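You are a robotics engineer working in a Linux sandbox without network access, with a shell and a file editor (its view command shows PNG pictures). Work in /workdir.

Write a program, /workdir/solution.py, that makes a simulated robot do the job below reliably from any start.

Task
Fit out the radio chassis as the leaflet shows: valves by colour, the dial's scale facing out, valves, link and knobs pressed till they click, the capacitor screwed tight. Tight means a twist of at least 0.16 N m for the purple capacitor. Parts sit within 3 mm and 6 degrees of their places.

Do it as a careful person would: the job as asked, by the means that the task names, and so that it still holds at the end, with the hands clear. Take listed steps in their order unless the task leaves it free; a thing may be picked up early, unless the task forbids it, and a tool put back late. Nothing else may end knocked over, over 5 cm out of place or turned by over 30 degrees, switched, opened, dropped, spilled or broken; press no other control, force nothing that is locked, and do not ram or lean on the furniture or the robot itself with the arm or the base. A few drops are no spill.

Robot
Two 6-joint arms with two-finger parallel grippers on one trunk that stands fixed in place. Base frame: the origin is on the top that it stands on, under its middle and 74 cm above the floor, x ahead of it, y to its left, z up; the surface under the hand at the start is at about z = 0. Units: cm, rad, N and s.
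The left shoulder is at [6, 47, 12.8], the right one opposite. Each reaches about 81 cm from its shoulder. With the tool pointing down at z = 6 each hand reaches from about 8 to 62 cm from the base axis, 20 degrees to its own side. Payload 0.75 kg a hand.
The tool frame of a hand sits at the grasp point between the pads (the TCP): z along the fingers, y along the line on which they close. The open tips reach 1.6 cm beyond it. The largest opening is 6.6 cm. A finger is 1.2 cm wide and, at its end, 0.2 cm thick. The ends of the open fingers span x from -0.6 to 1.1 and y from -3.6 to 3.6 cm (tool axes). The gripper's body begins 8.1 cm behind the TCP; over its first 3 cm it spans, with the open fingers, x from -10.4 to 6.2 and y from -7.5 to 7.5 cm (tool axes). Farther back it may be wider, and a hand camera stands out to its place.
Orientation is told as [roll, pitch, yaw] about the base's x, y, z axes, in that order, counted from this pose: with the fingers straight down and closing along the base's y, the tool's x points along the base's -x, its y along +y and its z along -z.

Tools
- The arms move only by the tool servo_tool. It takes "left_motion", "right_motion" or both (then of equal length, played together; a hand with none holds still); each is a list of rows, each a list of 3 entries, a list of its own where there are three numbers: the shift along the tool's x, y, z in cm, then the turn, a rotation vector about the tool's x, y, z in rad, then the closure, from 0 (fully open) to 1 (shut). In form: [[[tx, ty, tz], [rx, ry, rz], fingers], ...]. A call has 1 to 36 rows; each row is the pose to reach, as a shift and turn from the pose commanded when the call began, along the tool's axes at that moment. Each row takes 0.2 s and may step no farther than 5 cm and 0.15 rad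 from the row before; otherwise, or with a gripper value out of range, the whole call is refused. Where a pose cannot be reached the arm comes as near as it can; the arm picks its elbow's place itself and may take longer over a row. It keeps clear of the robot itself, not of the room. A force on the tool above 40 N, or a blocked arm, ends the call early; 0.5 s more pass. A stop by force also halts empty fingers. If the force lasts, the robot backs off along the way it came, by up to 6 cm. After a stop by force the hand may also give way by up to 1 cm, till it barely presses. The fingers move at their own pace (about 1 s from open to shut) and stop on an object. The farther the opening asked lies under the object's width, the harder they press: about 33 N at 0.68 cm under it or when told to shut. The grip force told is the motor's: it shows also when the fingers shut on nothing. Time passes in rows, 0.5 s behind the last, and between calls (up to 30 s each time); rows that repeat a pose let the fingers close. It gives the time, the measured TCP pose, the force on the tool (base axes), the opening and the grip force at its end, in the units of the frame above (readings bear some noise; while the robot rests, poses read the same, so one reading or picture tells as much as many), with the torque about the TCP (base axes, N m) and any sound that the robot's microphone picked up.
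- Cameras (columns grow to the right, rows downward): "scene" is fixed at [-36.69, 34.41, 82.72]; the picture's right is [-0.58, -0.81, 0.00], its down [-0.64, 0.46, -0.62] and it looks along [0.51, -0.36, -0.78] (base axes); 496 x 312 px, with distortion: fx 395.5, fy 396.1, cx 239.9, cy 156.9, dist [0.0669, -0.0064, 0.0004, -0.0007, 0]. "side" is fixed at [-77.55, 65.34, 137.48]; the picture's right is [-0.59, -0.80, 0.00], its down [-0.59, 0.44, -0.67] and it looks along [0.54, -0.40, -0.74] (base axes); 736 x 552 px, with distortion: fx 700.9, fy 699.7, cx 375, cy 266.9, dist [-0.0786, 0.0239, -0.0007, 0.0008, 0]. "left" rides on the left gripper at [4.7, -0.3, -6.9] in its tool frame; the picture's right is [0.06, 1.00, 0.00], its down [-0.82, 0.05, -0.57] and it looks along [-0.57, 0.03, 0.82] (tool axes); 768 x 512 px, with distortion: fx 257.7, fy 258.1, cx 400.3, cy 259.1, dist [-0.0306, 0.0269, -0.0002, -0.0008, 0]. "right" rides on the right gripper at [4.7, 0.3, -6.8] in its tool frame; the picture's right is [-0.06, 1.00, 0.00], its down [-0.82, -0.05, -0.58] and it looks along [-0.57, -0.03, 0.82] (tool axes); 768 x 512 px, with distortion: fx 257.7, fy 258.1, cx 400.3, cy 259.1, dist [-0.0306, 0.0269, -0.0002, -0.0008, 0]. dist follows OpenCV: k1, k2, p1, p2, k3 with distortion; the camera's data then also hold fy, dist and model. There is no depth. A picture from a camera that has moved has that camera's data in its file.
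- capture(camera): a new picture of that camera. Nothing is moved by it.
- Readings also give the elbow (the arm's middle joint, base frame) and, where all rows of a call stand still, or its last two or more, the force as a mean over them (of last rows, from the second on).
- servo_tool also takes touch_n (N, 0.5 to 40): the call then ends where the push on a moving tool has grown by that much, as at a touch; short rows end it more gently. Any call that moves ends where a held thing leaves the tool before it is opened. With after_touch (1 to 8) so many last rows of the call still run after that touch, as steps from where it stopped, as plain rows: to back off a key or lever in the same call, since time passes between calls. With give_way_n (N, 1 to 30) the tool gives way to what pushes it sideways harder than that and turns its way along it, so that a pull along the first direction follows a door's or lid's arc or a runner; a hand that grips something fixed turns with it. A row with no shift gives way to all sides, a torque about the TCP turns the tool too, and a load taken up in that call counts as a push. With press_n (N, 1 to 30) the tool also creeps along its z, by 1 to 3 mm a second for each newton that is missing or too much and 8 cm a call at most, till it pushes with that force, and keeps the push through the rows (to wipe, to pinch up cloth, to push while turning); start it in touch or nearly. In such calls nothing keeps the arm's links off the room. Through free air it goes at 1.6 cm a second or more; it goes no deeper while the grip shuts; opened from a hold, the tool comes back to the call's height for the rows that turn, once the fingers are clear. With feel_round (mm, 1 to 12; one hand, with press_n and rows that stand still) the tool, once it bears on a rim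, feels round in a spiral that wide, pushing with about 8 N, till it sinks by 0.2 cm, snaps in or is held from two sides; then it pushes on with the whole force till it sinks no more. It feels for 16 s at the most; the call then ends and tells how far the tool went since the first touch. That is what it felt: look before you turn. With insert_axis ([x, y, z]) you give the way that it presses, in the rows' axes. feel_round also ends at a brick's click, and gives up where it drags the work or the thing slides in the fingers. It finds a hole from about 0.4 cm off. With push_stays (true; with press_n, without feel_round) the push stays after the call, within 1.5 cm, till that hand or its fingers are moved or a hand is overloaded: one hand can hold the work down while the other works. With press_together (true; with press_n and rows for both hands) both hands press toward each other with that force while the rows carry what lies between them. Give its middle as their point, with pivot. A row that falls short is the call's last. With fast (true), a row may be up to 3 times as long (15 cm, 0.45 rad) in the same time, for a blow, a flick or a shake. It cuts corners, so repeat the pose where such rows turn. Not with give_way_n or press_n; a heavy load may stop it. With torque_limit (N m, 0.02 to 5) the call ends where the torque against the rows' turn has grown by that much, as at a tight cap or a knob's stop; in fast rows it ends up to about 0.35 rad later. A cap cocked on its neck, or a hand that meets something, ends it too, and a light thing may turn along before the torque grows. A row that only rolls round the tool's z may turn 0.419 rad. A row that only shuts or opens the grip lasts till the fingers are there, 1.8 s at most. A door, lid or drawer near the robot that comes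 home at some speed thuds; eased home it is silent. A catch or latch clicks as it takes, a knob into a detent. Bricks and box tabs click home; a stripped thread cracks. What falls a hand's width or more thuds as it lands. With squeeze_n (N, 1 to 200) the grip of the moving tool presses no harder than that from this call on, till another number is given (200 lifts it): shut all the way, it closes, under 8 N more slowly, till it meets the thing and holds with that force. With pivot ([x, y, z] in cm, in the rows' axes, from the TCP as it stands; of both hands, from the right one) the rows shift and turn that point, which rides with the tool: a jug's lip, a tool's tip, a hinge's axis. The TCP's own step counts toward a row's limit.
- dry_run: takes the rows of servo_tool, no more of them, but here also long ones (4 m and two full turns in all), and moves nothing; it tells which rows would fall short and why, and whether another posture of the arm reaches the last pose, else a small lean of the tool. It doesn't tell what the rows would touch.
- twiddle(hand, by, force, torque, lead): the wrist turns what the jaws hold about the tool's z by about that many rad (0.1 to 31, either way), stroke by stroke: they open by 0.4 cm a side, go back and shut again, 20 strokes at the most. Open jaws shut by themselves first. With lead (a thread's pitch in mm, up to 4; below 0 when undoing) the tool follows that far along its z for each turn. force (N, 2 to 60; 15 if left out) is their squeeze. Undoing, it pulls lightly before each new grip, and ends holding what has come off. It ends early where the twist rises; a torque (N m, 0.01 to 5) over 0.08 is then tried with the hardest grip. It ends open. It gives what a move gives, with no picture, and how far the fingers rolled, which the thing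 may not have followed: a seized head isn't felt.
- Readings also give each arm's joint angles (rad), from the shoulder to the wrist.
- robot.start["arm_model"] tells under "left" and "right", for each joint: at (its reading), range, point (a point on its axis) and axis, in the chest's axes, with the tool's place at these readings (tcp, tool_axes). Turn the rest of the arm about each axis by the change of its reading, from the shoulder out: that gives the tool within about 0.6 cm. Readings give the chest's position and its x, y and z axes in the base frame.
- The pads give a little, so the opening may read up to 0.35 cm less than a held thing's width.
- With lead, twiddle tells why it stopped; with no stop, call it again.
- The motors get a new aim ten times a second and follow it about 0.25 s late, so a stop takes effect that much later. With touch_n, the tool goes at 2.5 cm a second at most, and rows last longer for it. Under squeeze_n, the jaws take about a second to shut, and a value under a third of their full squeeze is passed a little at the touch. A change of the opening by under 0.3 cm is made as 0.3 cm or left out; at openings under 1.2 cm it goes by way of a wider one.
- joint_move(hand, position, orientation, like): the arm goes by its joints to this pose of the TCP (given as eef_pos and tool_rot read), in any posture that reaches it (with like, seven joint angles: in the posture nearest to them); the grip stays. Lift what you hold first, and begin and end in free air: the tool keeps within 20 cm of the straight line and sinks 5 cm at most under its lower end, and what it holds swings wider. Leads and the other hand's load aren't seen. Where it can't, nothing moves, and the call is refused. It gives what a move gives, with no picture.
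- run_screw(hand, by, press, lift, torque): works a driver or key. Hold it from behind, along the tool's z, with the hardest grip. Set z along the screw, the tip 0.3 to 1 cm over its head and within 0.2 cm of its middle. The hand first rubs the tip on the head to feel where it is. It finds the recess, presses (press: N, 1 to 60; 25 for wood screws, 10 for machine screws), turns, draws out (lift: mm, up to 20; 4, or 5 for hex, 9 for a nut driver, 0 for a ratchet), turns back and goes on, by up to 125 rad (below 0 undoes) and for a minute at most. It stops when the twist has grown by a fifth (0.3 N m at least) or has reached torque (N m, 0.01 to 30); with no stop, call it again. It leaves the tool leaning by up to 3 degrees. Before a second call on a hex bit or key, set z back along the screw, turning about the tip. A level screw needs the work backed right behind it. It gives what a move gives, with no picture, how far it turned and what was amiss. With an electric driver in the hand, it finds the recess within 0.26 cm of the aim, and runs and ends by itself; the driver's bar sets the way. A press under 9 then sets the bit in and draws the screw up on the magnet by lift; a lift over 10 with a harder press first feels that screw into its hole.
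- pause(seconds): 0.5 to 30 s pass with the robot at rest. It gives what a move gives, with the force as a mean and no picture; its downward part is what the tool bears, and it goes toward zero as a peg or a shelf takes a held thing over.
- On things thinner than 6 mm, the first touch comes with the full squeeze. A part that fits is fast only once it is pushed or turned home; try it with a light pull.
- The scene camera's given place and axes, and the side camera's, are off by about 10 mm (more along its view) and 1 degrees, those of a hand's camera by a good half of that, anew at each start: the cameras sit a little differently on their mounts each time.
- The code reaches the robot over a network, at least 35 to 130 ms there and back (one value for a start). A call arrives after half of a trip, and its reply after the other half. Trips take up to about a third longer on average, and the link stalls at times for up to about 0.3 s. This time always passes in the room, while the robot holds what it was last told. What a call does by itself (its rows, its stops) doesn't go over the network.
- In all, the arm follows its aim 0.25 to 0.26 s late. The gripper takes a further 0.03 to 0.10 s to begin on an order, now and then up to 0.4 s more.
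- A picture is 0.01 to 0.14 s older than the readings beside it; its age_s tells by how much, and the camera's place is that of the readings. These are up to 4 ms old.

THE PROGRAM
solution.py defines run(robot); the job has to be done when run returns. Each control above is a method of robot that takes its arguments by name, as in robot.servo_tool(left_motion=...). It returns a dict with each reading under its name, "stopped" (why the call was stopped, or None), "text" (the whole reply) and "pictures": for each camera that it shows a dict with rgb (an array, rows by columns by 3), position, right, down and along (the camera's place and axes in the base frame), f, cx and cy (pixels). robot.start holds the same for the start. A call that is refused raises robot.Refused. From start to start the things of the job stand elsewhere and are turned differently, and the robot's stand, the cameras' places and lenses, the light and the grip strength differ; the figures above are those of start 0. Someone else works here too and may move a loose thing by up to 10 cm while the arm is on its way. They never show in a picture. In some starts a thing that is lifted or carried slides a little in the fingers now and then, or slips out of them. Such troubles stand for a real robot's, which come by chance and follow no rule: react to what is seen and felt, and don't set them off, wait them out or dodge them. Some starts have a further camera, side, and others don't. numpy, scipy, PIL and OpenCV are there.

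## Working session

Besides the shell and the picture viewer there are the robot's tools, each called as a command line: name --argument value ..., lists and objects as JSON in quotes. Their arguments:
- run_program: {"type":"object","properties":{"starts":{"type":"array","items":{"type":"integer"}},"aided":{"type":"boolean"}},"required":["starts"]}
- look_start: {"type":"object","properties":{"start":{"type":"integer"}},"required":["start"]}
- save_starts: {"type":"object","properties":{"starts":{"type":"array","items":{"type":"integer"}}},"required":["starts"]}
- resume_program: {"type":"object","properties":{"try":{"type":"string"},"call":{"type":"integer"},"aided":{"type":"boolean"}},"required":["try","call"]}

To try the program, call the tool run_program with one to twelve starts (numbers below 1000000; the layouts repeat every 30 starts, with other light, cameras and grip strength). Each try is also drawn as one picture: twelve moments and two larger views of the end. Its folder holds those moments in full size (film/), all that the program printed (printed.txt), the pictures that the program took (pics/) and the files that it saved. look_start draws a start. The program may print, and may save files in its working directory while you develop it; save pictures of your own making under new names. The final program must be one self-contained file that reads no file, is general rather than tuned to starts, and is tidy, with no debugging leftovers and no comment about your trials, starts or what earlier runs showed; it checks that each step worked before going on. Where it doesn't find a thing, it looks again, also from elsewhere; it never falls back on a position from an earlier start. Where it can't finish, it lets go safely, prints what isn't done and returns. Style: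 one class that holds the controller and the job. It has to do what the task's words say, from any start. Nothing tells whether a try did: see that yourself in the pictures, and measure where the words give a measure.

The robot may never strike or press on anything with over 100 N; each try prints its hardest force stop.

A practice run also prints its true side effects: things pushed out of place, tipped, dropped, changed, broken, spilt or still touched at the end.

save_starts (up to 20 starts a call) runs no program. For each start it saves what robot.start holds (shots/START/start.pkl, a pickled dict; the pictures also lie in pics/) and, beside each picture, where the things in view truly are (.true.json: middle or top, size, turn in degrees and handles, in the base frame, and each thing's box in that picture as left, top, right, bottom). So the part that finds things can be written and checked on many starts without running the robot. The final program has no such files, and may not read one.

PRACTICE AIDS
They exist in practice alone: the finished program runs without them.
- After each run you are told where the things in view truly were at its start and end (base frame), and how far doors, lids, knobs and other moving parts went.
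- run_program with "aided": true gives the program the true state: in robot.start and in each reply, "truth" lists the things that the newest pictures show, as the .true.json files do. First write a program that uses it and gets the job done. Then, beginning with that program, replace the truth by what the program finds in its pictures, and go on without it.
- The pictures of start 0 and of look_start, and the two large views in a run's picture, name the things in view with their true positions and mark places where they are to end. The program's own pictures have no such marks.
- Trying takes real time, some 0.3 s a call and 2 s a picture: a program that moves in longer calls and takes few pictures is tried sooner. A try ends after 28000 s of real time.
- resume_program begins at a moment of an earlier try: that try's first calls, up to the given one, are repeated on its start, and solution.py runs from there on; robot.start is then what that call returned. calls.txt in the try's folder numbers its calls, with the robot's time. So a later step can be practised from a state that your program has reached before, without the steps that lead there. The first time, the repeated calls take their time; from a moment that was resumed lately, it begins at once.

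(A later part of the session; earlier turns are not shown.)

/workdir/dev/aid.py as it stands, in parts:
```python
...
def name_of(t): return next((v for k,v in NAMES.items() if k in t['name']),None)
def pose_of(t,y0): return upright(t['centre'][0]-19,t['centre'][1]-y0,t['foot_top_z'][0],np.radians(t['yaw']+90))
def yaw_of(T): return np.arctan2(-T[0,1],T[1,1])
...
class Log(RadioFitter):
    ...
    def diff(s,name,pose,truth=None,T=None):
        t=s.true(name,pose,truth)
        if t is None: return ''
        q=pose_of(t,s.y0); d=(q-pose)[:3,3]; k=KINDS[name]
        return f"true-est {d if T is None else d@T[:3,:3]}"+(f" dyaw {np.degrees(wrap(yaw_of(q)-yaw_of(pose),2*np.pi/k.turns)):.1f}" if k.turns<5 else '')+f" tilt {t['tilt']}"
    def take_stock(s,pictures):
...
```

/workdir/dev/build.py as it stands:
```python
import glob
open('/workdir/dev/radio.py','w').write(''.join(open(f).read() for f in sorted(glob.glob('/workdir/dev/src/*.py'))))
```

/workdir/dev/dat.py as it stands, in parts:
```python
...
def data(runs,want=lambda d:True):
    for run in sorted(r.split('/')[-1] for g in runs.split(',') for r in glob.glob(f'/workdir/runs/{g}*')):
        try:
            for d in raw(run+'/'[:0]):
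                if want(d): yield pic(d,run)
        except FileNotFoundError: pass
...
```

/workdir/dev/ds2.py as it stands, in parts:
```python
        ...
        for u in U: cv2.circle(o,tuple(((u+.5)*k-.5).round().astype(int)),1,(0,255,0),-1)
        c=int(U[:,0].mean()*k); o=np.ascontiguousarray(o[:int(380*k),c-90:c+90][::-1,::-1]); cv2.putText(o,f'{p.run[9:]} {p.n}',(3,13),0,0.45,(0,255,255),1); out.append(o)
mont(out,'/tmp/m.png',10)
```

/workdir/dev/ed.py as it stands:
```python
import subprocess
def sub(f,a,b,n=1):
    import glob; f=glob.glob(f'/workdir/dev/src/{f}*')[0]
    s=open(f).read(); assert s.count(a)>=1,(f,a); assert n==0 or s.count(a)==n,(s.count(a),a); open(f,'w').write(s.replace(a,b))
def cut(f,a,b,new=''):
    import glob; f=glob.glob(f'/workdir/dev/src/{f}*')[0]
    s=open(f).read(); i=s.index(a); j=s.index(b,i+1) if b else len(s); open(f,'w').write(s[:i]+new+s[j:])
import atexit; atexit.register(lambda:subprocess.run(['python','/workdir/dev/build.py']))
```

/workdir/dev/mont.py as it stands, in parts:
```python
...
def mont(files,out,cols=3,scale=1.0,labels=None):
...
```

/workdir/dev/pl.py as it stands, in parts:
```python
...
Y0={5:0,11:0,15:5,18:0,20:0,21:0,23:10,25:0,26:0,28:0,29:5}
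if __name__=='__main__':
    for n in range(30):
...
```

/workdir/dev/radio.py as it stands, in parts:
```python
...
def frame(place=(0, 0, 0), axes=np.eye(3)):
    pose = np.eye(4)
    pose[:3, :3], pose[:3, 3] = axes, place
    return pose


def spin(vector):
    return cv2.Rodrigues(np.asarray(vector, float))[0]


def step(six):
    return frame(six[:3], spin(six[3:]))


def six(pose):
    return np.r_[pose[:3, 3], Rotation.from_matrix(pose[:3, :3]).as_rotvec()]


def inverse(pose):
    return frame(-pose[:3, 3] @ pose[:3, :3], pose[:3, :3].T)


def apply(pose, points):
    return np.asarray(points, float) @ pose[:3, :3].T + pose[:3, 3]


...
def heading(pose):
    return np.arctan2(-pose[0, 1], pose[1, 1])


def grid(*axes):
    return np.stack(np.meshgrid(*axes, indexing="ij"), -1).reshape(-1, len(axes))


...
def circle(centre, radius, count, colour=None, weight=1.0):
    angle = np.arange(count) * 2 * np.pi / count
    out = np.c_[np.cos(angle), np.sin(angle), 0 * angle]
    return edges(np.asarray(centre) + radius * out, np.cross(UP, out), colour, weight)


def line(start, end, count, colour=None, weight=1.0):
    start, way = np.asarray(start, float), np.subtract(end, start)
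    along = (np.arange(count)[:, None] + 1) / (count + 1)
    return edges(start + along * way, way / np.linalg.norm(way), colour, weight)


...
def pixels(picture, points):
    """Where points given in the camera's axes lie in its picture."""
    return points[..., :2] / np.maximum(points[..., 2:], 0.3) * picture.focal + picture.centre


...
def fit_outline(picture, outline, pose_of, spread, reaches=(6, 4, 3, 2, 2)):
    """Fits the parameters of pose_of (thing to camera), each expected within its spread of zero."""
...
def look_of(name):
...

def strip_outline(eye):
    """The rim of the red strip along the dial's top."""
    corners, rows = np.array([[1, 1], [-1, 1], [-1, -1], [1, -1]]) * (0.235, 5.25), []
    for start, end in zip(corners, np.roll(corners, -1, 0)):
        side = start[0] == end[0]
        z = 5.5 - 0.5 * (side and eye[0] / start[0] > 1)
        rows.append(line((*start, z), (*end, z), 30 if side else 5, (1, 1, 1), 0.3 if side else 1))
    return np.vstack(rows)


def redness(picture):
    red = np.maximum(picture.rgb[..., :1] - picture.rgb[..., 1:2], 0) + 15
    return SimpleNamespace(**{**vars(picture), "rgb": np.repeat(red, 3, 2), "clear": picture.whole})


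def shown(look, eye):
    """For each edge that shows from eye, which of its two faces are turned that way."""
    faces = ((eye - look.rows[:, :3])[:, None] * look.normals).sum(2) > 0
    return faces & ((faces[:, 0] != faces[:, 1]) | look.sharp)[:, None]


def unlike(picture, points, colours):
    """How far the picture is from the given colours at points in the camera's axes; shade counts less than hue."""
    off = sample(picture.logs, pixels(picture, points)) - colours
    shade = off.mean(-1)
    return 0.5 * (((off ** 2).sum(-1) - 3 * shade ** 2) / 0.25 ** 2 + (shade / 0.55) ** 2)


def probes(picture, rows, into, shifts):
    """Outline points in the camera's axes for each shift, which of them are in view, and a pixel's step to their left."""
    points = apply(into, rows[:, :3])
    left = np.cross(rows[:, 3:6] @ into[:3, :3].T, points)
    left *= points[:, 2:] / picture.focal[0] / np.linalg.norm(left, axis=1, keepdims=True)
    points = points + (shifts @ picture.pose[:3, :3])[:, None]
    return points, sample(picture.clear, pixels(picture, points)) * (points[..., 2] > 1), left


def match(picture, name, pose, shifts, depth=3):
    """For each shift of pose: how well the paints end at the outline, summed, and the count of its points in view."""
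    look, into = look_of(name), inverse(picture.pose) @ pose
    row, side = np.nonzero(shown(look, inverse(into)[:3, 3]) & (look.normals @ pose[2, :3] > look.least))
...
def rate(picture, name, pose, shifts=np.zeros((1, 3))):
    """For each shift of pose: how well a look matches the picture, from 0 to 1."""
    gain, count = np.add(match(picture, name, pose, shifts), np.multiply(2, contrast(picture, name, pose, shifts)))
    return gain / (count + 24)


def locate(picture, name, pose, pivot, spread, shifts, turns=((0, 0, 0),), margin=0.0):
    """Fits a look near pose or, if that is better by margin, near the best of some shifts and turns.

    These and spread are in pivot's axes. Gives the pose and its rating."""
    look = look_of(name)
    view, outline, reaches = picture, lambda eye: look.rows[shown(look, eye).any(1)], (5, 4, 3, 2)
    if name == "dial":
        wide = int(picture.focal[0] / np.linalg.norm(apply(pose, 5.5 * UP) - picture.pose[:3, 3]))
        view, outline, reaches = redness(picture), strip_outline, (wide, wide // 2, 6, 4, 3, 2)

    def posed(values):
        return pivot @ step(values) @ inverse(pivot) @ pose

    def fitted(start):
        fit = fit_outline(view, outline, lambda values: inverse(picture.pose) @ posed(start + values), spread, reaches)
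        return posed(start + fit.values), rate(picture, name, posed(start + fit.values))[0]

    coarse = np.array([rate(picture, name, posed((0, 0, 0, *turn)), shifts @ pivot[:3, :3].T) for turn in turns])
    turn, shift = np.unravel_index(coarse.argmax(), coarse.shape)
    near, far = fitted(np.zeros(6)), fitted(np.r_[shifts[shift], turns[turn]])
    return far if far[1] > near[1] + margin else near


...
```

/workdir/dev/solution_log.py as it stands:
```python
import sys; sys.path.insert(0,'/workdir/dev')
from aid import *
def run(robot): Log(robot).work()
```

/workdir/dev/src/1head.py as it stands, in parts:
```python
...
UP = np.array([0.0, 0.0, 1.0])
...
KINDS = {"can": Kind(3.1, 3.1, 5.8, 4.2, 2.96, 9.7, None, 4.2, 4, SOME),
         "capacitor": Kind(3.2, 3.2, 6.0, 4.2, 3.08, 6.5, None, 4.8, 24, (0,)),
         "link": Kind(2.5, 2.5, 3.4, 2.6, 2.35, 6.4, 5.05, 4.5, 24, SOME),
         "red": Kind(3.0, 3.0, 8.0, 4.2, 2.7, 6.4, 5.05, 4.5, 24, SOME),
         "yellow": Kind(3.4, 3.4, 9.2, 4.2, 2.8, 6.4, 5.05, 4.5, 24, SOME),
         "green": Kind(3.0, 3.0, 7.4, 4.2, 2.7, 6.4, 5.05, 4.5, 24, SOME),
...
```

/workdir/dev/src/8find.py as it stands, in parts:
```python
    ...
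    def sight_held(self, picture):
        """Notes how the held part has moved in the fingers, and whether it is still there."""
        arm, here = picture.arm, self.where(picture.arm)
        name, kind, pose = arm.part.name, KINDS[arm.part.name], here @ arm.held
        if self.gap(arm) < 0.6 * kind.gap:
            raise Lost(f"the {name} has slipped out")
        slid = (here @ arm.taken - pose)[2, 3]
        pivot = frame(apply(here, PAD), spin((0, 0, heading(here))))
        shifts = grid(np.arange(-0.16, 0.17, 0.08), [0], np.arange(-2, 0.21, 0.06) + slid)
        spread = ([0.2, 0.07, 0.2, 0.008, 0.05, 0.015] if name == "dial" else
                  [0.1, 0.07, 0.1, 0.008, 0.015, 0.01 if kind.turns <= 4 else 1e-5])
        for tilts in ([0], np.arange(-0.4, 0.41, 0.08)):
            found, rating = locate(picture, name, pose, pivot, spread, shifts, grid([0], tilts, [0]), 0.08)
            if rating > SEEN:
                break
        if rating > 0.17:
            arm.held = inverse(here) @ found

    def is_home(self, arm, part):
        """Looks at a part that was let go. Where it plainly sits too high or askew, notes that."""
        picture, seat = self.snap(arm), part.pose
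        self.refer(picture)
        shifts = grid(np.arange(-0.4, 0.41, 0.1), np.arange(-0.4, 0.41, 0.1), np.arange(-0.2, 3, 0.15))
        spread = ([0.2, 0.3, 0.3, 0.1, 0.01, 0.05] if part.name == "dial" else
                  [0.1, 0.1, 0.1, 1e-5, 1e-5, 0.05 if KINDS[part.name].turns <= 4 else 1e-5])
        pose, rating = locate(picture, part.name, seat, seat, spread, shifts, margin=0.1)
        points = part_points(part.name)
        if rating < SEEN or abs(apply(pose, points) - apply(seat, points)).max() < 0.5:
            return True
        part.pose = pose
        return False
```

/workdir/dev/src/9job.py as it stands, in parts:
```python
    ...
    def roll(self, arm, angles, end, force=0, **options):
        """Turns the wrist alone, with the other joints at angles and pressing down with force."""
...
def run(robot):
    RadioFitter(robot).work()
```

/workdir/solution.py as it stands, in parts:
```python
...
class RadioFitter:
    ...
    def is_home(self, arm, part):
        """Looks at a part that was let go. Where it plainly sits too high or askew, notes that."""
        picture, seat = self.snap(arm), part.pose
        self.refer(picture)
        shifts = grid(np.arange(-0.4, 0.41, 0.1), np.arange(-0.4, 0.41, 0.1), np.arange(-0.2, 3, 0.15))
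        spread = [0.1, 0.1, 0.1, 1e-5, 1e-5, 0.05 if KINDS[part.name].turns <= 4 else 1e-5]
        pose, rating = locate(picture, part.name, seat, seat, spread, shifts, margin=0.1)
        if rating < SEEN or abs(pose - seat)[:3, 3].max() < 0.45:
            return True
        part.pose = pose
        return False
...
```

View /tmp/m.png

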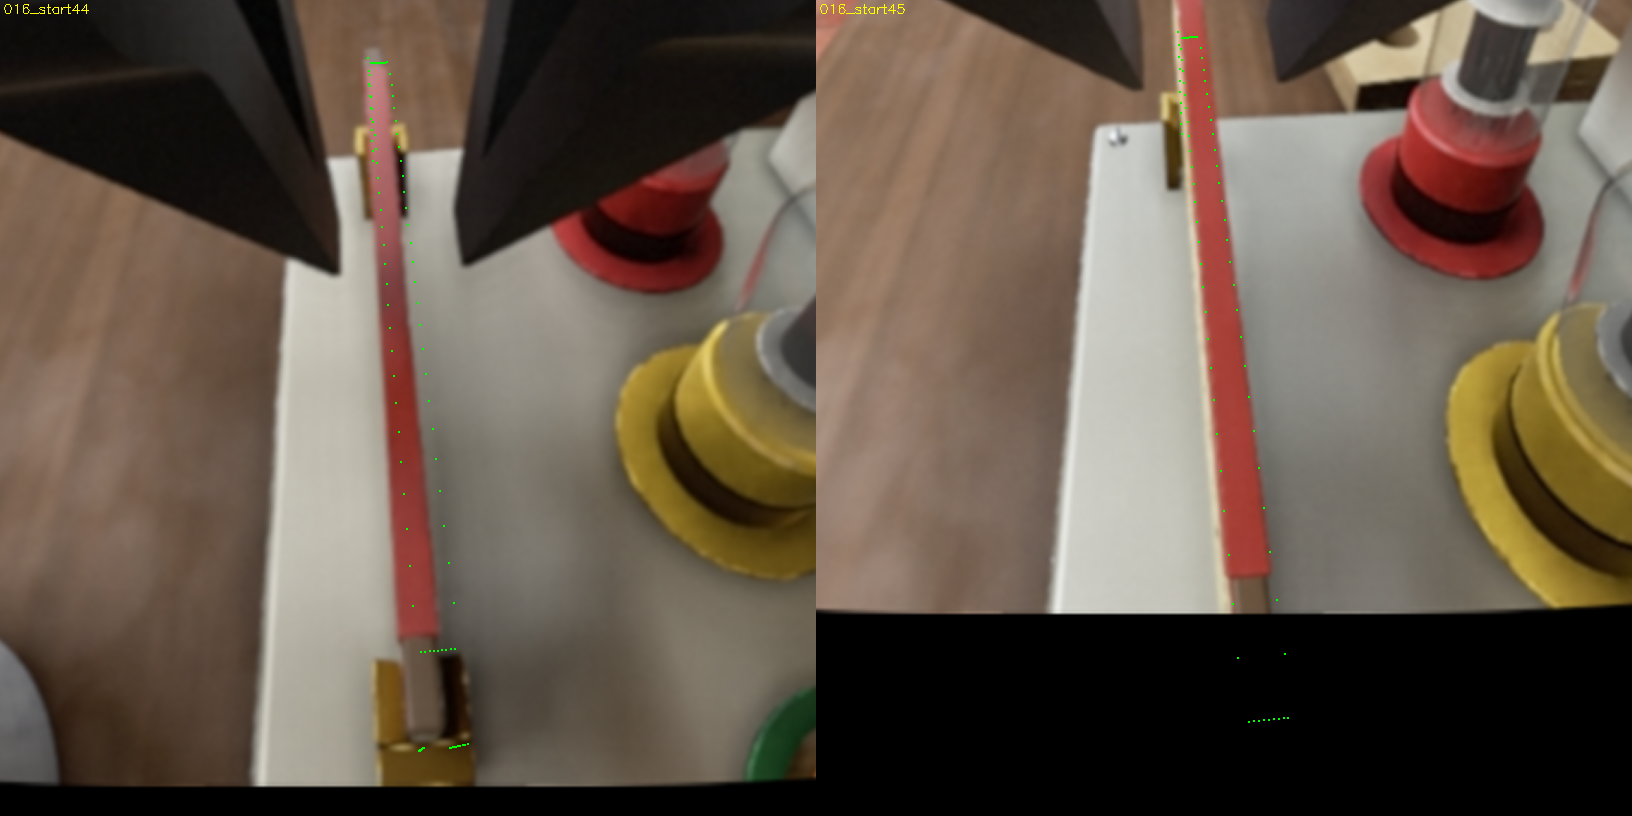

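```bash
cd /workdir/dev; python - <<'E'
from ed import *
cut('3w','def strip_outline(','def shown(')
cut('3w','def locate(',None,'''def strip_outline(eye):
    """The rim of the red strip along the dial's top, counted from its middle."""
    corners, rows = np.array([[1, 1], [-1, 1], [-1, -1], [1, -1]]) * (0.235, 5.25), []
    for start, end in zip(corners, np.roll(corners, -1, 0)):
        side = start[0] == end[0]
        z = -0.5 * (side and eye[0] / start[0] > 1)
        rows.append(line((*start, z), (*end, z), 30 if side else 15, (1, 1, 1), 0.3))
    return np.vstack(rows)


def locate_dial(picture, pose):
    """Fits the dial's strip from several starts, since seen edgewise only its ends tell how it lies."""
    red = np.maximum(picture.rgb[..., :1] - picture.rgb[..., 1:2], 0) + 15
    view = SimpleNamespace(**{**vars(picture), "rgb": np.repeat(red, 3, 2), "clear": picture.whole})
    strip = inverse(picture.pose) @ pose @ frame(5.5 * UP)
    wide, found = int(picture.focal[0] / np.linalg.norm(strip[:3, 3])), []
    for along, tilt in grid((0, -0.8, 0.8, -1.6, 1.6), (0, -0.2, 0.2)):
        start = strip @ step((0, along, 0, tilt, 0, 0))
        fit = fit_outline(view, strip_outline, lambda values: start @ step(values),
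                          [0.2, 0.3, 0.15, 0.02, 0.004, 0.03], (wide, wide // 2, 6, 4, 3, 2))
        found.append((fit.hits - 3 * abs(along) - 40 * abs(tilt), picture.pose @ start @ step(fit.values) @ frame(-5.5 * UP)))
    return max(found, key=lambda each: each[0])[1]


def locate(picture, name, pose, pivot, spread, shifts, turns=((0, 0, 0),), margin=0.0):
    """Fits a look near pose or, if that is better by margin, near the best of some shifts and turns.

    These and spread are in pivot's axes. Gives the pose and its rating."""
    if name == "dial":
        pose = locate_dial(picture, pose)
        return pose, rate(picture, name, pose)[0]
    look = look_of(name)

    def posed(values):
        return pivot @ step(values) @ inverse(pivot) @ pose

    def fitted(start):
        fit = fit_outline(picture, lambda eye: look.rows[shown(look, eye).any(1)],
                          lambda values: inverse(picture.pose) @ posed(start + values), spread, (5, 4, 3, 2))
        return posed(start + fit.values), rate(picture, name, posed(start + fit.values))[0]

    coarse = np.array([rate(picture, name, posed((0, 0, 0, *turn)), shifts @ pivot[:3, :3].T) for turn in turns])
    turn, shift = np.unravel_index(coarse.argmax(), coarse.shape)
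    near, far = fitted(np.zeros(6)), fitted(np.r_[shifts[shift], turns[turn]])
    return far if far[1] > near[1] + margin else near


def relocate(picture, name, pose, reach):
    """Seeks a part that stands or lies within reach of pose. Gives its pose and its rating."""
    round_ = KINDS[name].turns > 4 and pose[2, 2] > 0.9
    for pitch, yaw in ((reach / 9, 0.09), (0.06, 0.03)):
        steps = np.arange(-9, 10) * pitch
        pivot = frame(apply(pose, KINDS[name].height / 2 * UP), spin((0, 0, heading(pose))))
        pose, rating = locate(picture, name, pose, pivot, [0.3, 0.3, 0.12, 1e-5, 1e-5, 1e-5 if round_ else 0.05],
                              grid(steps, steps, [0]), grid([0], [0], [0] if round_ else np.arange(-2, 3) * yaw))
    return pose, rating


''')
sub('8find','''        spread = ([0.2, 0.07, 0.2, 0.008, 0.05, 0.015] if name == "dial" else
                  [0.1, 0.07, 0.1, 0.008, 0.015, 0.01 if kind.turns <= 4 else 1e-5])''','''        spread = [0.1, 0.07, 0.1, 0.008, 0.015, 0.01 if kind.turns <= 4 else 1e-5]''')
sub('8find','''        spread = ([0.2, 0.3, 0.3, 0.1, 0.01, 0.05] if part.name == "dial" else
                  [0.1, 0.1, 0.1, 1e-5, 1e-5, 0.05 if KINDS[part.name].turns <= 4 else 1e-5])''','''        spread = [0.1, 0.1, 0.1, 1e-5, 1e-5, 0.05 if KINDS[part.name].turns <= 4 else 1e-5]''')
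E
time python lo4.py dial close,low,held,over,home 016 0.35 | awk '!/start45/ || NR%2==0|| /home/'
```

```text
016_start31 525 dial over [ 0.12 -0.23 -0.4 ] 0.4 3 0.47 
016_start31 530 dial over [ 0.14 -0.25 -0.4 ] 0.3 2 0.44 
016_start31 591 dial over [-0.38 -0.23  0.34] 1.7 6 0.36 
016_start31 598 dial over [-0.38 -0.17  0.26] 3.3 5 0.4 
016_start44 456 dial held [-0.17 -0.13 -0.07] 0.8 1 0.18 
016_start44 494 dial home [-0.1  0.  -0. ] 0.0 0 0.11 True
016_start45 534 dial over [ 0.16 -0.13 -0.41] 0.8 0 0.37 
016_start45 553 dial over [ 0.23 -0.12 -0.53] 0.9 1 0.39 
016_start45 570 dial over [ 0.24 -0.16 -0.5 ] 1.3 1 0.38 
016_start45 586 dial over [-0.38 -0.15 -0.37] 0.4 6 0.22 
016_start45 607 dial over [-0.32 -0.22 -0.42] 0.6 7 0.2 
016_start45 618 dial over [ 0.17 -0.31  1.68] 0.3 9 0.21 
016_start45 638 dial over [ 0.17 -0.3   1.72] 0.7 7 0.2 
016_start45 721 dial over [ 0.22 -0.2  -0.47] 0.2 1 0.28 
016_start45 737 dial over [ 0.14 -0.18 -0.56] 0.8 1 0.25 
016_start45 751 dial over [ 1.12 -0.17 -0.41] 1.7 6 0.03 
016_start45 770 dial over [ 0.74 -0.24 -0.66] 2.3 8 0.27 
016_start45 797 dial low [-0.7  -0.02  0.34] 10.7 7 0.31 
016_start45 804 dial over [1.84 0.05 0.03] 0.2 7 0.15 
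016_start45 837 dial over [-0.43 -0.04  0.16] 10.1 7 0.31 
016_start45 858 dial over [-0.4  -0.01  0.11] 9.5 6 0.3 
016_start45 868 dial over [ 0.72 -0.24 -0.45] 2.0 5 0.18 
016_start45 888 dial over [ 1.71 -0.16 -0.18] 0.2 6 0.21 
016_start45 904 dial over [ 0.72 -0.22 -0.53] 1.8 5 0.18 
016_start45 919 dial over [ 1.74 -0.24 -0.16] 0.4 5 0.18 
016_start45 944 dial close [-0.43 -0.1  -0.14] 1.5 7 0.57 
016_start45 958 dial held [-0.45 -0.11 -0.46] 2.1 8 0.22 
016_start45 965 dial over [ 1.61 -0.04 -0.26] 0.3 7 0.11 
016_start45 983 dial over [-0.33 -0.13 -0.5 ] 2.2 8 0.17 
016_start45 1000 dial over [-0.11 -0.11 -0.38] 11.4 7 0.21 
016_start45 1022 dial over [ 1.18 -0.16  0.  ] 12.1 7 0.27 
016_start45 1043 dial over [ 0.15 -0.05  0.39] 11.6 15 0.23 
016_start45 1057 dial home [ 0.52 -0.09  1.37] 0.1 14 0.56 False
('dial', 'close') 18 med [-0.06 -0.05 -0.02  0.18  0.58] mad [0.18 0.06 0.11 0.24 0.09] max [0.43 0.15 0.3  6.96] min 0.45
('dial', 'low') 13 med [-0.11 -0.09 -0.12  0.21  0.45] mad [0.08 0.03 0.09 0.2  0.09] max [0.7  0.2  0.34 3.72] min 0.29
('dial', 'held') 13 med [-0.07 -0.03 -0.14  0.2   0.39] mad [0.12 0.05 0.11 0.26 0.07] max [0.72 0.13 0.46 5.93] min 0.18
('dial', 'over') 92 med [ 0.06 -0.15 -0.15 -0.84  0.32] mad [0.26 0.1  0.34 2.67 0.13] max [ 1.84  0.33  1.91 13.84] min 0.01
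('dial', 'home') 9 med [-0.1  -0.   -0.    0.    0.48] mad [0.   0.   0.   0.   0.11] max [ 0.52  0.1   1.37 13.9 ] min 0.11
real	0m30.062s
user	0m30.234s
sys	0m0.421s
```

```bash
cd /workdir/dev; cat > ds4.py <<'E'
from dat import *
out=[]; last={}
for p in data(sys.argv[1],lambda d:d.get('name')=='dial' and d['tag'] in('low','held','over','slot')):
    T=p.pose@inverse(p.cam)
    if p.tag=='low': last[p.run]=[None,0]; g=p.guess
    else: g=T@last[p.run][0]
    last[p.run][1]+=1
    if last[p.run][1]>int(sys.argv[2]): continue
    q=locate_dial(p,g); H=inverse(T)@q; 
    if p.tag=='low': H0=H
    last[p.run][0]=H
    t=[t for t in p.truth if name_of(t)=='dial'][0]; C=np.array(t['centre'])-(19,p.y0,0); C[2]=np.mean(t['foot_top_z'])
    rel=six(frame(-4.1*UP)@inverse(H0)@H@frame(4.1*UP))
    print(p.run[9:],p.n,p.tag,'rel',rel[:3],np.degrees(rel[3:]).round(1),'true-est',(C-apply(q,2.75*UP))@spin((0,0,heading(T))),'tilt',t['tilt'])
    k=2; o=cv2.resize(np.ascontiguousarray((255*(np.clip(p.rgb,0,255)/255)**.6).astype(np.uint8)[...,::-1]),None,fx=k,fy=k,interpolation=cv2.INTER_CUBIC)
    S=inverse(p.pose)@q@frame(5.5*UP); U=pixels(p,apply(S,strip_outline(inverse(S)[:3,3])[:,:3]))
    for u in U: cv2.circle(o,tuple(((u+.5)*k-.5).round().astype(int)),0,(0,255,0),-1)
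    c=int(U[:,0].mean()*k); o=np.ascontiguousarray(o[:int(420*k),c-100:c+100][::-1,::-1]); cv2.putText(o,f'{p.run[9:]} {p.n}',(3,13),0,0.45,(0,255,255),1); out.append(o)
mont(out[:18],'/tmp/m.png',9)
E
python ds4.py 016_start45 9
```

```text
45 522 low rel [ 0. -0. -0.] [0. 0. 0.] true-est [-0.09 -0.19 -0.09] tilt 0
45 527 held rel [ 0.08 -0.14 -0.14] [-0.4 -0.   0.5] true-est [-0.08 -0.01 -0.19] tilt 0
45 529 over rel [ 0.01 -0.22  0.  ] [ 0.8 -0.   0.2] true-est [ 0.21 -0.15 -0.65] tilt 0
45 534 over rel [ 0.03 -0.21 -0.09] [ 0.3 -0.   0.2] true-est [ 0.29 -0.16 -0.53] tilt 0
45 539 over rel [ 0.03 -0.21 -0.11] [ 0.2 -0.   0.2] true-est [ 0.28 -0.1  -0.53] tilt 0
45 548 slot rel [-0.01 -0.24  0.12] [ 1.8 -0.   0.1] true-est [ 0.21 -0.15 -0.7 ] tilt 1
45 553 over rel [ 0.01 -0.23 -0.07] [ 0.7 -0.   0.1] true-est [ 0.3  -0.14 -0.6 ] tilt 1
45 558 over rel [ 0.02 -0.22 -0.06] [ 0.9 -0.   0.1] true-est [ 0.24 -0.19 -0.5 ] tilt 1
45 568 slot rel [ 0.02 -0.23 -0.11] [ 0.6 -0.   0.1] true-est [ 0.3  -0.19 -0.43] tilt 2
45 670 low rel [ 0. -0. -0.] [0. 0. 0.] true-est [-0.06 -0.19 -0.17] tilt 0
45 675 held rel [0.14 0.56 0.01] [ 0.4 -0.  -0.4] true-est [-0.06 -0.03 -0.13] tilt 1
45 677 over rel [0.13 0.55 0.05] [ 0.7 -0.  -0.2] true-est [ 0.01  0.05 -0.16] tilt 1
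45 691 slot rel [0.13 0.54 0.04] [ 0.9 -0.  -0.2] true-est [-0.01  0.09 -0.08] tilt 1
45 693 over rel [0.13 0.55 0.03] [ 1.  -0.  -0.2] true-est [ 0.05  0.   -0.1 ] tilt 0
45 700 slot rel [0.13 0.56 0.03] [ 1.1 -0.  -0.2] true-est [-0.02 -0.03 -0.04] tilt 1
45 702 over rel [0.13 0.56 0.04] [ 1.2 -0.  -0.2] true-est [ 0.1  -0.1  -0.23] tilt 0
45 707 over rel [0.13 0.57 0.01] [ 1.1 -0.  -0.2] true-est [ 0.11 -0.09 -0.21] tilt 0
45 715 slot rel [0.13 0.53 0.06] [ 1.7 -0.  -0.2] true-est [ 0.24 -0.15 -0.23] tilt 7
45 797 low rel [ 0. -0. -0.] [0. 0. 0.] true-est [-0.71 -0.02  0.34] tilt 7
45 802 held rel [0.01 0.4  0.02] [-0.6  0.   0.5] true-est [-0.71  0.06  0.22] tilt 7
45 804 over rel [-0.04  0.41  0.02] [-0.8  0.   0.7] true-est [-0.55  0.05  0.12] tilt 7
45 818 slot rel [-0.04  0.39  0.02] [-0.8  0.   0.7] true-est [-0.55  0.02  0.16] tilt 7
45 821 over rel [-0.08  0.39  0.03] [-0.7  0.  -0. ] true-est [-0.52 -0.    0.13] tilt 7
45 834 slot rel [-0.04  0.36  0.06] [-0.7  0.   0.6] true-est [-0.44 -0.03  0.09] tilt 7
45 837 over rel [-0.04  0.35  0.07] [-0.7  0.   0.6] true-est [-0.46 -0.06  0.18] tilt 7
45 842 over rel [-0.05  0.35  0.08] [-0.7  0.   0.6] true-est [-0.42 -0.05  0.12] tilt 6
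45 856 slot rel [-0.05  0.33  0.09] [-0.7  0.   0.6] true-est [-0.47 -0.    0.16] tilt 7
45 953 low rel [ 0. -0. -0.] [0. 0. 0.] true-est [-0.36 -0.09  0.11] tilt 7
45 958 held rel [ 0.06  0.65 -0.01] [-0.   0.   0.6] true-est [-0.35 -0.01  0.07] tilt 8
45 960 over rel [ 0.05  0.65 -0.01] [-0.1  0.   0.5] true-est [-0.25  0.05  0.06] tilt 7
45 965 over rel [ 0.04  0.64 -0.01] [-0.1  0.   0.6] true-est [-0.19 -0.01  0.03] tilt 7
45 970 over rel [0.02 0.64 0.  ] [-0.2  0.   0.8] true-est [-0.15 -0.08  0.03] tilt 7
45 981 slot rel [0.02 0.63 0.02] [-0.2  0.   0.8] true-est [-0.2  -0.15  0.02] tilt 8
45 983 over rel [-0.    0.62  0.01] [-0.2  0.   0.5] true-est [-0.23 -0.08  0.02] tilt 8
45 995 slot rel [0.03 0.61 0.03] [-0.2  0.   0.5] true-est [-0.14 -0.11  0.  ] tilt 8
45 997 over rel [0.   0.6  0.05] [-0.3  0.   0.8] true-est [-0.17 -0.08  0.05] tilt 7
```

View /tmp/m.png

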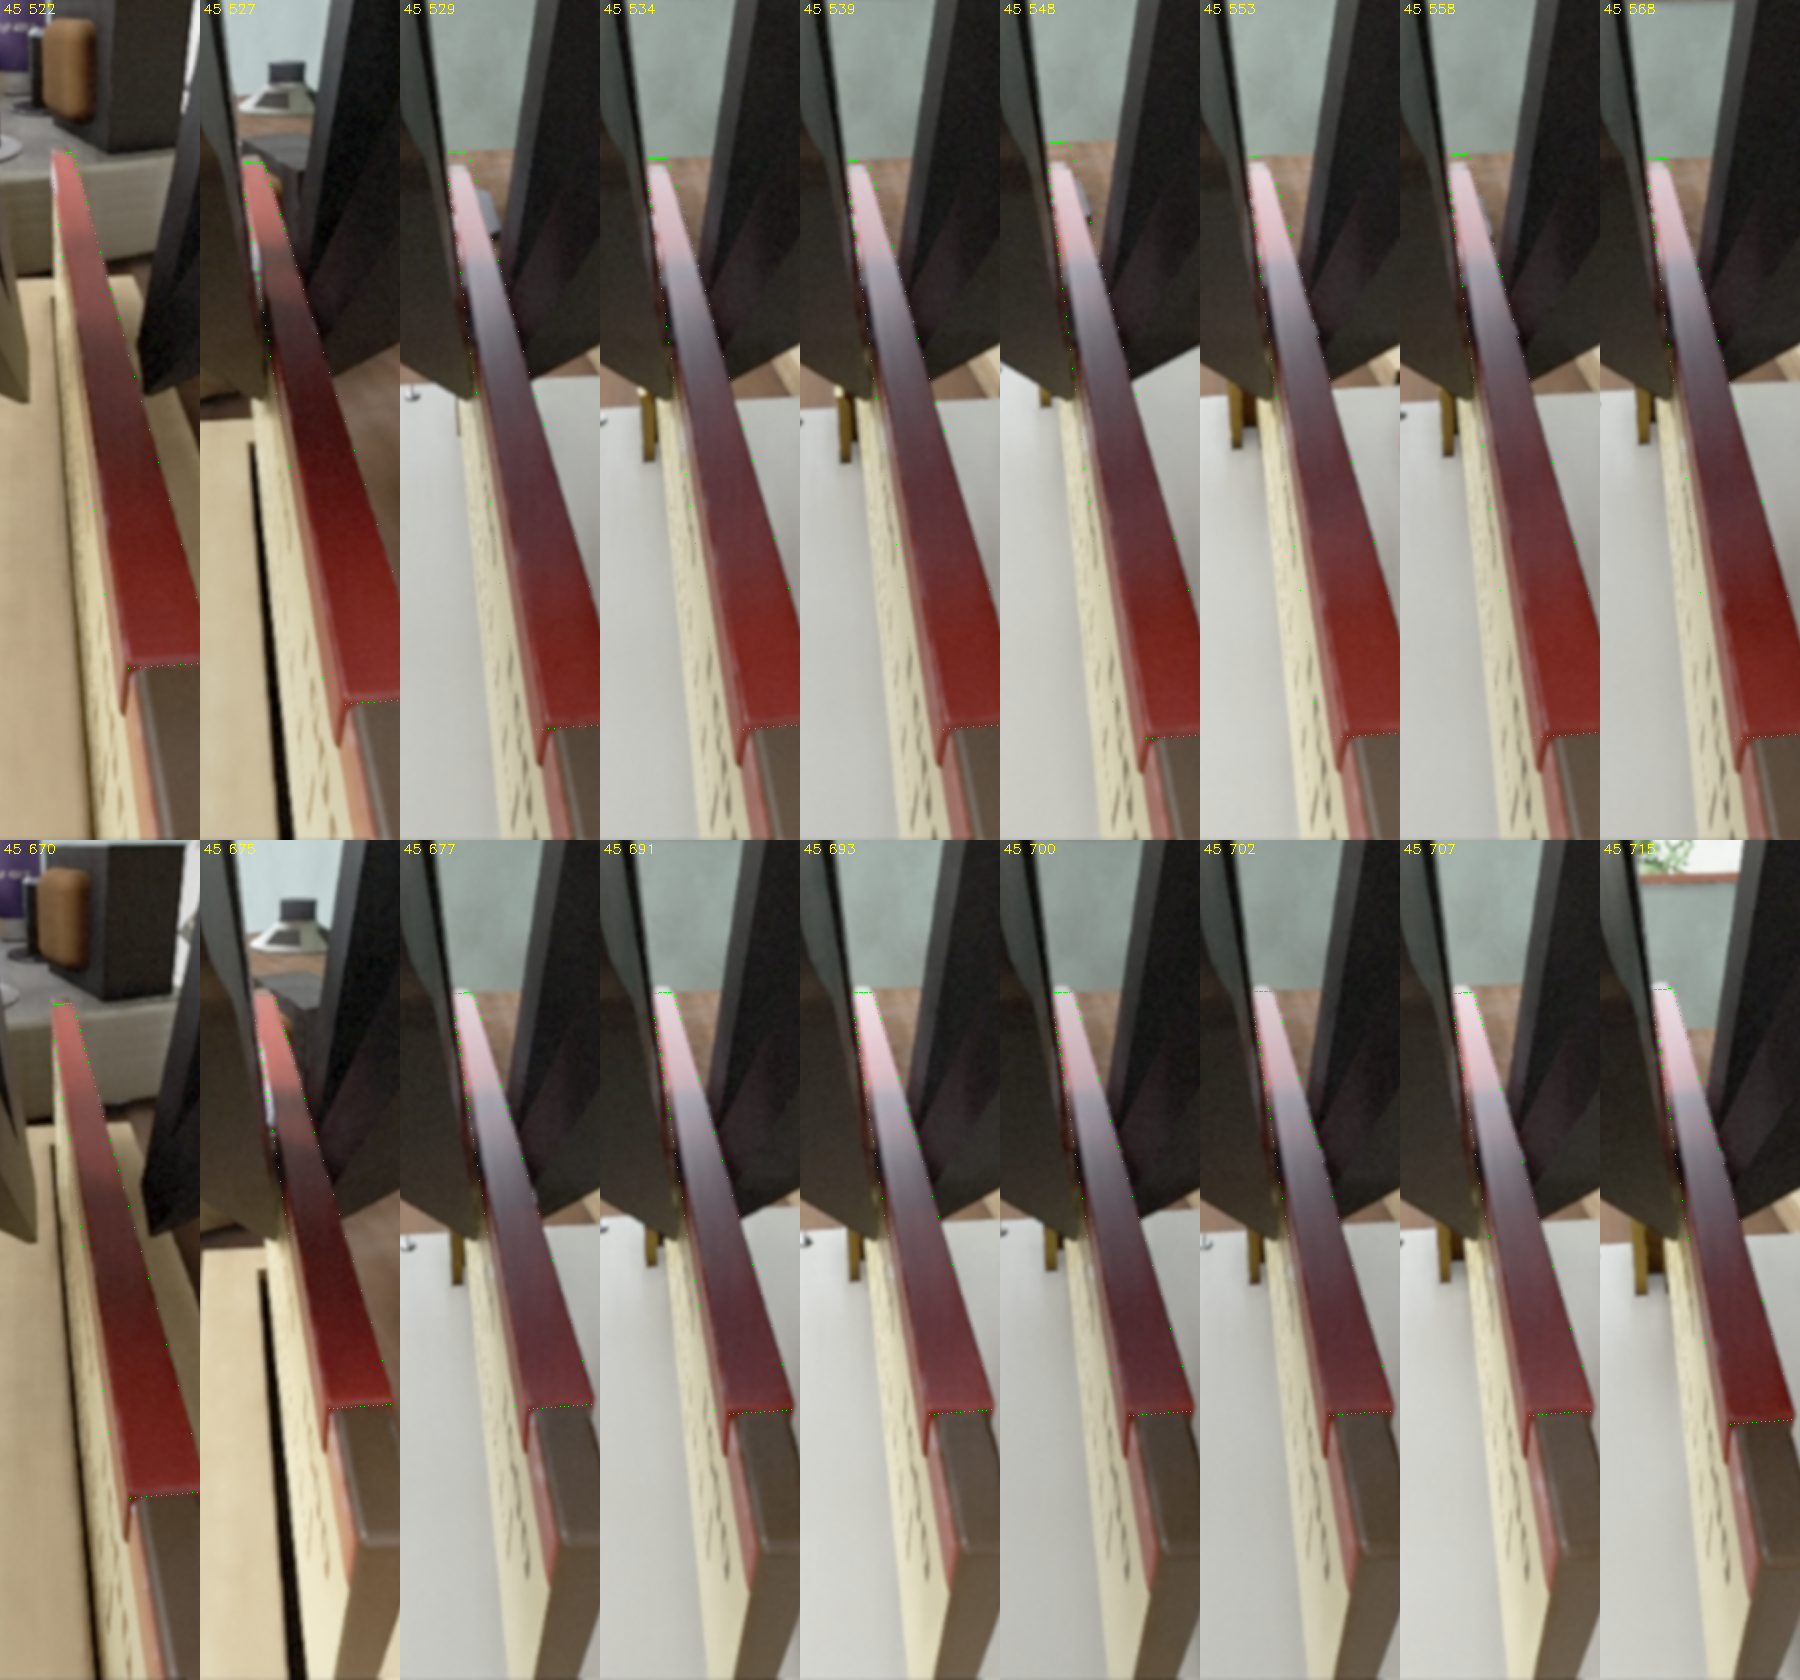

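```bash
cd /workdir/dev; cat > ds5.py <<'E'
from dat import *
import multiprocessing as mp
P=list(data('016',lambda d:d.get('name')=='dial' and d['tag'] in('low','held','over','slot')))
for p in P:
    red=np.maximum(p.rgb[...,:1]-p.rgb[...,1:2],0)+15; p.view=SimpleNamespace(rgb=np.repeat(red,3,2),clear=p.whole,focal=p.focal,centre=p.centre); p.rgb=p.logs=None
def run(cfg):
    band,w,we,spread,reaches,tp=cfg
    def outline(eye):
        corners, rows = np.array([[1, 1], [-1, 1], [-1, -1], [1, -1]]) * (w, 5.25), []
        for start, end in zip(corners, np.roll(corners, -1, 0)):
            side = start[0] == end[0]; z = -band * (side and eye[0] / start[0] > 1)
            rows.append(line((*start, z), (*end, z), 30 if side else 12, (1, 1, 1), 1 if side else we))
        return np.vstack(rows)
    def loc(p,pose):
        strip = inverse(p.pose) @ pose @ frame(5.5 * UP); wide, found = int(p.focal[0] / np.linalg.norm(strip[:3, 3])), []
        for along, tilt in [(0,0),(-.8,0),(.8,0),(0,.12),(0,-.12)]:
            start = strip @ step((0, along, 0, tilt, 0, 0))
            fit = fit_outline(p.view, outline, lambda v: start @ step(v), spread, (wide,wide//2,*reaches))
            found.append((fit.hits - 3 * abs(along) - tp * abs(tilt), p.pose @ start @ step(fit.values) @ frame(-5.5 * UP)))
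        return max(found, key=lambda each: each[0])[1]
    last={};R=[];first=[]
    for p in P:
        T=p.pose@inverse(p.cam)
        if p.tag=='low': last[p.run]=[None,0]; g=p.guess
        else: g=T@last[p.run][0]
        last[p.run][1]+=1
        if last[p.run][1]>12 or p.run=='016_start45' and p.n>790: continue
        q=loc(p,g); last[p.run][0]=inverse(T)@q
        t=[t for t in p.truth if name_of(t)=='dial'][0]; C=np.array(t['centre'])-(19,p.y0,0); C[2]=np.mean(t['foot_top_z'])
        R.append([*((C-apply(q,2.75*UP))@spin((0,0,heading(T)))),abs(np.degrees(np.arcsin(q[2,1])))-np.degrees((t['foot_top_z'][1]-t['foot_top_z'][0]-5.5)/12)])
    R=np.array(R); return f'{cfg} n{len(R)} mean {R.mean(0)} sd {R.std(0)} max {abs(R).max(0)}'
if __name__=='__main__':
    S=[.2,.3,.15,.02,.004,.03]; S2=[.2,.3,.3,.04,.01,.03]; r1=(6,4,3,2); r2=(10,8,6,4,3)
    C=eval(sys.argv[1])
    with mp.Pool(2) as pool:
        for r in pool.imap(run,C): print(r)
E
OMP_NUM_THREADS=1 python ds5.py "[(b,.235,we,s,r,40) for b in (.5,.3) for we in (1,.2) for s,r in ((S,r1),(S2,r1),(S2,r2))]"
```

```text
multiprocessing.pool.RemoteTraceback: 
"""
Traceback (most recent call last):
  File "/workdir/dev/ds5.py", line 25, in run
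    else: g=T@last[p.run][0]
            ~^~~~~~~~~~~~~~~
ValueError: matmul: Input operand 1 does not have enough dimensions (has 0, gufunc core with signature (n?,k),(k,m?)->(n?,m?) requires 1)
"""

The above exception was the direct cause of the following exception:

Traceback (most recent call last):
  File "/workdir/dev/ds5.py", line 36, in <module>
    for r in pool.imap(run,C): print(r)
             ~~~~~~~~~^^^^^^^
ValueError: matmul: Input operand 1 does not have enough dimensions (has 0, gufunc core with signature (n?,k),(k,m?)->(n?,m?) requires 1)
```

```bash
cd /workdir/dev; sed -i "s/        T=p.pose@inverse(p.cam)$/        T=p.pose@inverse(p.cam)\n        if p.run=='016_start45' and p.n>790: continue/" ds5.py; OMP_NUM_THREADS=1 python ds5.py "[(b,.235,we,s,r,40) for b in (.5,.3) for we in (1,.2) for s,r in ((S,r1),(S2,r1),(S2,r2))]"
```

```text
(0.5, 0.235, 1, [0.2, 0.3, 0.15, 0.02, 0.004, 0.03], (6, 4, 3, 2), 40) n89 mean [ 0.04 -0.1  -0.17  0.67] sd [0.2  0.09 0.21 1.81] max [0.64 0.31 0.88 8.04]
(0.5, 0.235, 1, [0.2, 0.3, 0.3, 0.04, 0.01, 0.03], (6, 4, 3, 2), 40) n89 mean [-0.01 -0.1  -0.11  0.52] sd [0.18 0.08 0.18 1.12] max [0.77 0.27 0.62 5.11]
(0.5, 0.235, 1, [0.2, 0.3, 0.3, 0.04, 0.01, 0.03], (10, 8, 6, 4, 3), 40) n89 mean [-0.03 -0.1  -0.11  0.47] sd [0.11 0.08 0.18 1.05] max [0.39 0.26 0.62 5.16]
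(0.5, 0.235, 0.2, [0.2, 0.3, 0.15, 0.02, 0.004, 0.03], (6, 4, 3, 2), 40) n89 mean [-0.04 -0.09 -0.09  0.25] sd [0.17 0.08 0.15 0.83] max [0.79 0.26 0.38 3.25]
(0.5, 0.235, 0.2, [0.2, 0.3, 0.3, 0.04, 0.01, 0.03], (6, 4, 3, 2), 40) n89 mean [-0.01 -0.1  -0.11  0.53] sd [0.18 0.08 0.18 1.12] max [0.77 0.26 0.6  5.08]
(0.5, 0.235, 0.2, [0.2, 0.3, 0.3, 0.04, 0.01, 0.03], (10, 8, 6, 4, 3), 40) n89 mean [-0.02 -0.1  -0.12  0.51] sd [0.11 0.08 0.18 1.06] max [0.38 0.26 0.61 5.12]
(0.3, 0.235, 1, [0.2, 0.3, 0.15, 0.02, 0.004, 0.03], (6, 4, 3, 2), 40) n89 mean [ 0.01 -0.1  -0.12  0.29] sd [0.17 0.08 0.17 0.95] max [0.64 0.26 0.46 3.  ]
(0.3, 0.235, 1, [0.2, 0.3, 0.3, 0.04, 0.01, 0.03], (6, 4, 3, 2), 40) n89 mean [ 0.03 -0.11 -0.15  0.42] sd [0.19 0.08 0.19 1.11] max [0.9  0.27 0.61 5.06]
(0.3, 0.235, 1, [0.2, 0.3, 0.3, 0.04, 0.01, 0.03], (10, 8, 6, 4, 3), 40) n89 mean [ 0.02 -0.11 -0.15  0.41] sd [0.14 0.08 0.19 1.09] max [0.39 0.26 0.66 5.46]
(0.3, 0.235, 0.2, [0.2, 0.3, 0.15, 0.02, 0.004, 0.03], (6, 4, 3, 2), 40) n89 mean [-0.01 -0.11 -0.13  0.23] sd [0.18 0.08 0.17 0.84] max [0.79 0.26 0.51 3.22]
(0.3, 0.235, 0.2, [0.2, 0.3, 0.3, 0.04, 0.01, 0.03], (6, 4, 3, 2), 40) n89 mean [ 0.01 -0.11 -0.15  0.41] sd [0.15 0.08 0.19 1.07] max [0.54 0.26 0.6  5.05]
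(0.3, 0.235, 0.2, [0.2, 0.3, 0.3, 0.04, 0.01, 0.03], (10, 8, 6, 4, 3), 40) n89 mean [ 0.02 -0.11 -0.15  0.43] sd [0.14 0.08 0.19 1.1 ] max [0.38 0.26 0.64 5.35]
```

```bash
cd /workdir/dev; OMP_NUM_THREADS=1 python ds5.py "[(b,w,we,s,r2,80) for b,w in ((.45,.235),(.45,.24)) for we in (.3,.1) for s in (S,[.2,.3,.2,.01,.004,.03])]"
```

```text
(0.45, 0.235, 0.3, [0.2, 0.3, 0.15, 0.02, 0.004, 0.03], (10, 8, 6, 4, 3), 80) n89 mean [-0.01 -0.1  -0.11  0.2 ] sd [0.16 0.08 0.16 0.83] max [0.65 0.26 0.5  2.8 ]
(0.45, 0.235, 0.3, [0.2, 0.3, 0.2, 0.01, 0.004, 0.03], (10, 8, 6, 4, 3), 80) n89 mean [ 0.03 -0.1  -0.15 -0.28] sd [0.15 0.08 0.13 1.08] max [0.59 0.26 0.57 3.79]
(0.45, 0.235, 0.1, [0.2, 0.3, 0.15, 0.02, 0.004, 0.03], (10, 8, 6, 4, 3), 80) n89 mean [ 0.01 -0.09 -0.09 -0.04] sd [0.17 0.07 0.15 0.7 ] max [0.64 0.26 0.38 2.01]
(0.45, 0.235, 0.1, [0.2, 0.3, 0.2, 0.01, 0.004, 0.03], (10, 8, 6, 4, 3), 80) n89 mean [-0.01 -0.1  -0.11  0.13] sd [0.16 0.07 0.12 1.21] max [0.39 0.25 0.31 4.15]
(0.45, 0.24, 0.3, [0.2, 0.3, 0.15, 0.02, 0.004, 0.03], (10, 8, 6, 4, 3), 80) n89 mean [-0.05 -0.09 -0.06  0.46] sd [0.15 0.08 0.16 0.82] max [0.58 0.26 0.47 3.1 ]
(0.45, 0.24, 0.3, [0.2, 0.3, 0.2, 0.01, 0.004, 0.03], (10, 8, 6, 4, 3), 80) n89 mean [-0.03 -0.09 -0.07  0.27] sd [0.17 0.08 0.18 1.32] max [0.94 0.26 0.51 9.19]
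(0.45, 0.24, 0.1, [0.2, 0.3, 0.15, 0.02, 0.004, 0.03], (10, 8, 6, 4, 3), 80) n89 mean [-0.04 -0.09 -0.04  0.33] sd [0.16 0.08 0.15 0.89] max [0.58 0.26 0.44 3.85]
(0.45, 0.24, 0.1, [0.2, 0.3, 0.2, 0.01, 0.004, 0.03], (10, 8, 6, 4, 3), 80) n89 mean [-0.04 -0.09 -0.03  0.32] sd [0.13 0.08 0.16 1.56] max [0.39 0.25 0.5  5.76]
```

```bash
cd /workdir/dev; python - <<'E'
from ed import *
sub('3w','(0.235, 5.25), []','(0.237, 5.25), []')
sub('3w','z = -0.5 * (side','z = -0.45 * (side')
sub('3w','30 if side else 15, (1, 1, 1), 0.3))','30 if side else 12, (1, 1, 1), 1 if side else 0.1))')
sub('3w','(0, -0.2, 0.2)):','(0, -0.15, 0.15)):')
sub('3w','[0.2, 0.3, 0.15, 0.02, 0.004, 0.03], (wide, wide // 2, 6, 4, 3, 2))','[0.2, 0.3, 0.18, 0.015, 0.004, 0.03], (wide, wide // 2, 10, 8, 6, 4, 3))')
sub('3w','- 40 * abs(tilt)','- 60 * abs(tilt)')
E
python lo4.py dial close,low,home 016 0.35; cat st.py; OMP_NUM_THREADS=1 python st.py 016_start4 2>&1 | grep -i "dial\|STOCK"; cp solution_log.py ../solution.py
```

```text
016_start44 494 dial home [-0.1  0.  -0. ] 0.0 0 0.11 True
016_start45 797 dial low [ 0.37 -0.14  0.02] 8.7 7 0.34 
016_start45 944 dial close [-0.7  -0.09 -0.04] 0.6 7 0.56 
016_start45 946 dial close [-0.58 -0.1  -0.08] 0.9 7 0.56 
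016_start45 953 dial low [ 0.39 -0.16 -0.13] 8.2 7 0.44 
016_start45 1057 dial home [ 0.54 -0.09  1.26] 0.0 14 0.56 False
('dial', 'close') 18 med [-0.   -0.07 -0.06  0.13  0.58] mad [0.09 0.06 0.11 0.15 0.08] max [0.7  0.17 0.19 6.41] min 0.44
('dial', 'low') 13 med [-0.06 -0.09 -0.13  0.23  0.45] mad [0.08 0.05 0.09 0.29 0.09] max [0.39 0.2  0.23 1.72] min 0.29
('dial', 'home') 9 med [-0.1  -0.   -0.    0.    0.48] mad [0.   0.   0.   0.   0.12] max [ 0.54  0.1   1.26 13.96] min 0.11
from dat import *
import time
for run in sorted(r for g in sys.argv[1].split(',') for r in glob.glob(f'/workdir/runs/{g}*')):
    run=run.split('/')[-1]; P=[pic(d) for d in raw(run) if d['tag']=='survey' and d['n']<50]; y0=P[0].y0; T=[t for p in P for t in p.truth]
    s=F(); s.base=P[-1].base; s.parts=[]; s.fixtures={}; s.mirages=[]; s.arms={1:1,-1:-1}; s.shoulder=lambda a:apply(s.base,(6,47*a,12.8))
    t0=time.time(); s.take_stock(P); o=''
    for p in s.parts:
        c=[t for t in T if name_of(t)==p.name]; d=min([np.linalg.norm((pose_of(t,y0)-p.pose)[:2,3]) for t in c],default=99)
        if d>.5: o+=f' {p.name} {d:.1f} {p.pose[:2,3]}'
        if p.name=='dial' and c: o+=f' dialyaw {np.degrees(wrap(yaw_of(pose_of(c[0],y0))-yaw_of(p.pose),2*np.pi)):.1f}'
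    print(run,[n for n in SIGNS if s.missing(n)],list(s.fixtures),o,f'{time.time()-t0:.0f}s',flush=True)
016_start41 [] ['leaflet', 'block']  dialyaw -0.2 white 48.5 [ 19.99 -11.81] 27s
016_start42 [] ['leaflet', 'block']  dialyaw -0.1 26s
016_start44 [] ['leaflet', 'block']  dialyaw -0.4 26s
016_start45 [] ['leaflet', 'block']  dialyaw -0.1 27s
016_start47 [] ['leaflet', 'block']  dialyaw -0.0 27s
```

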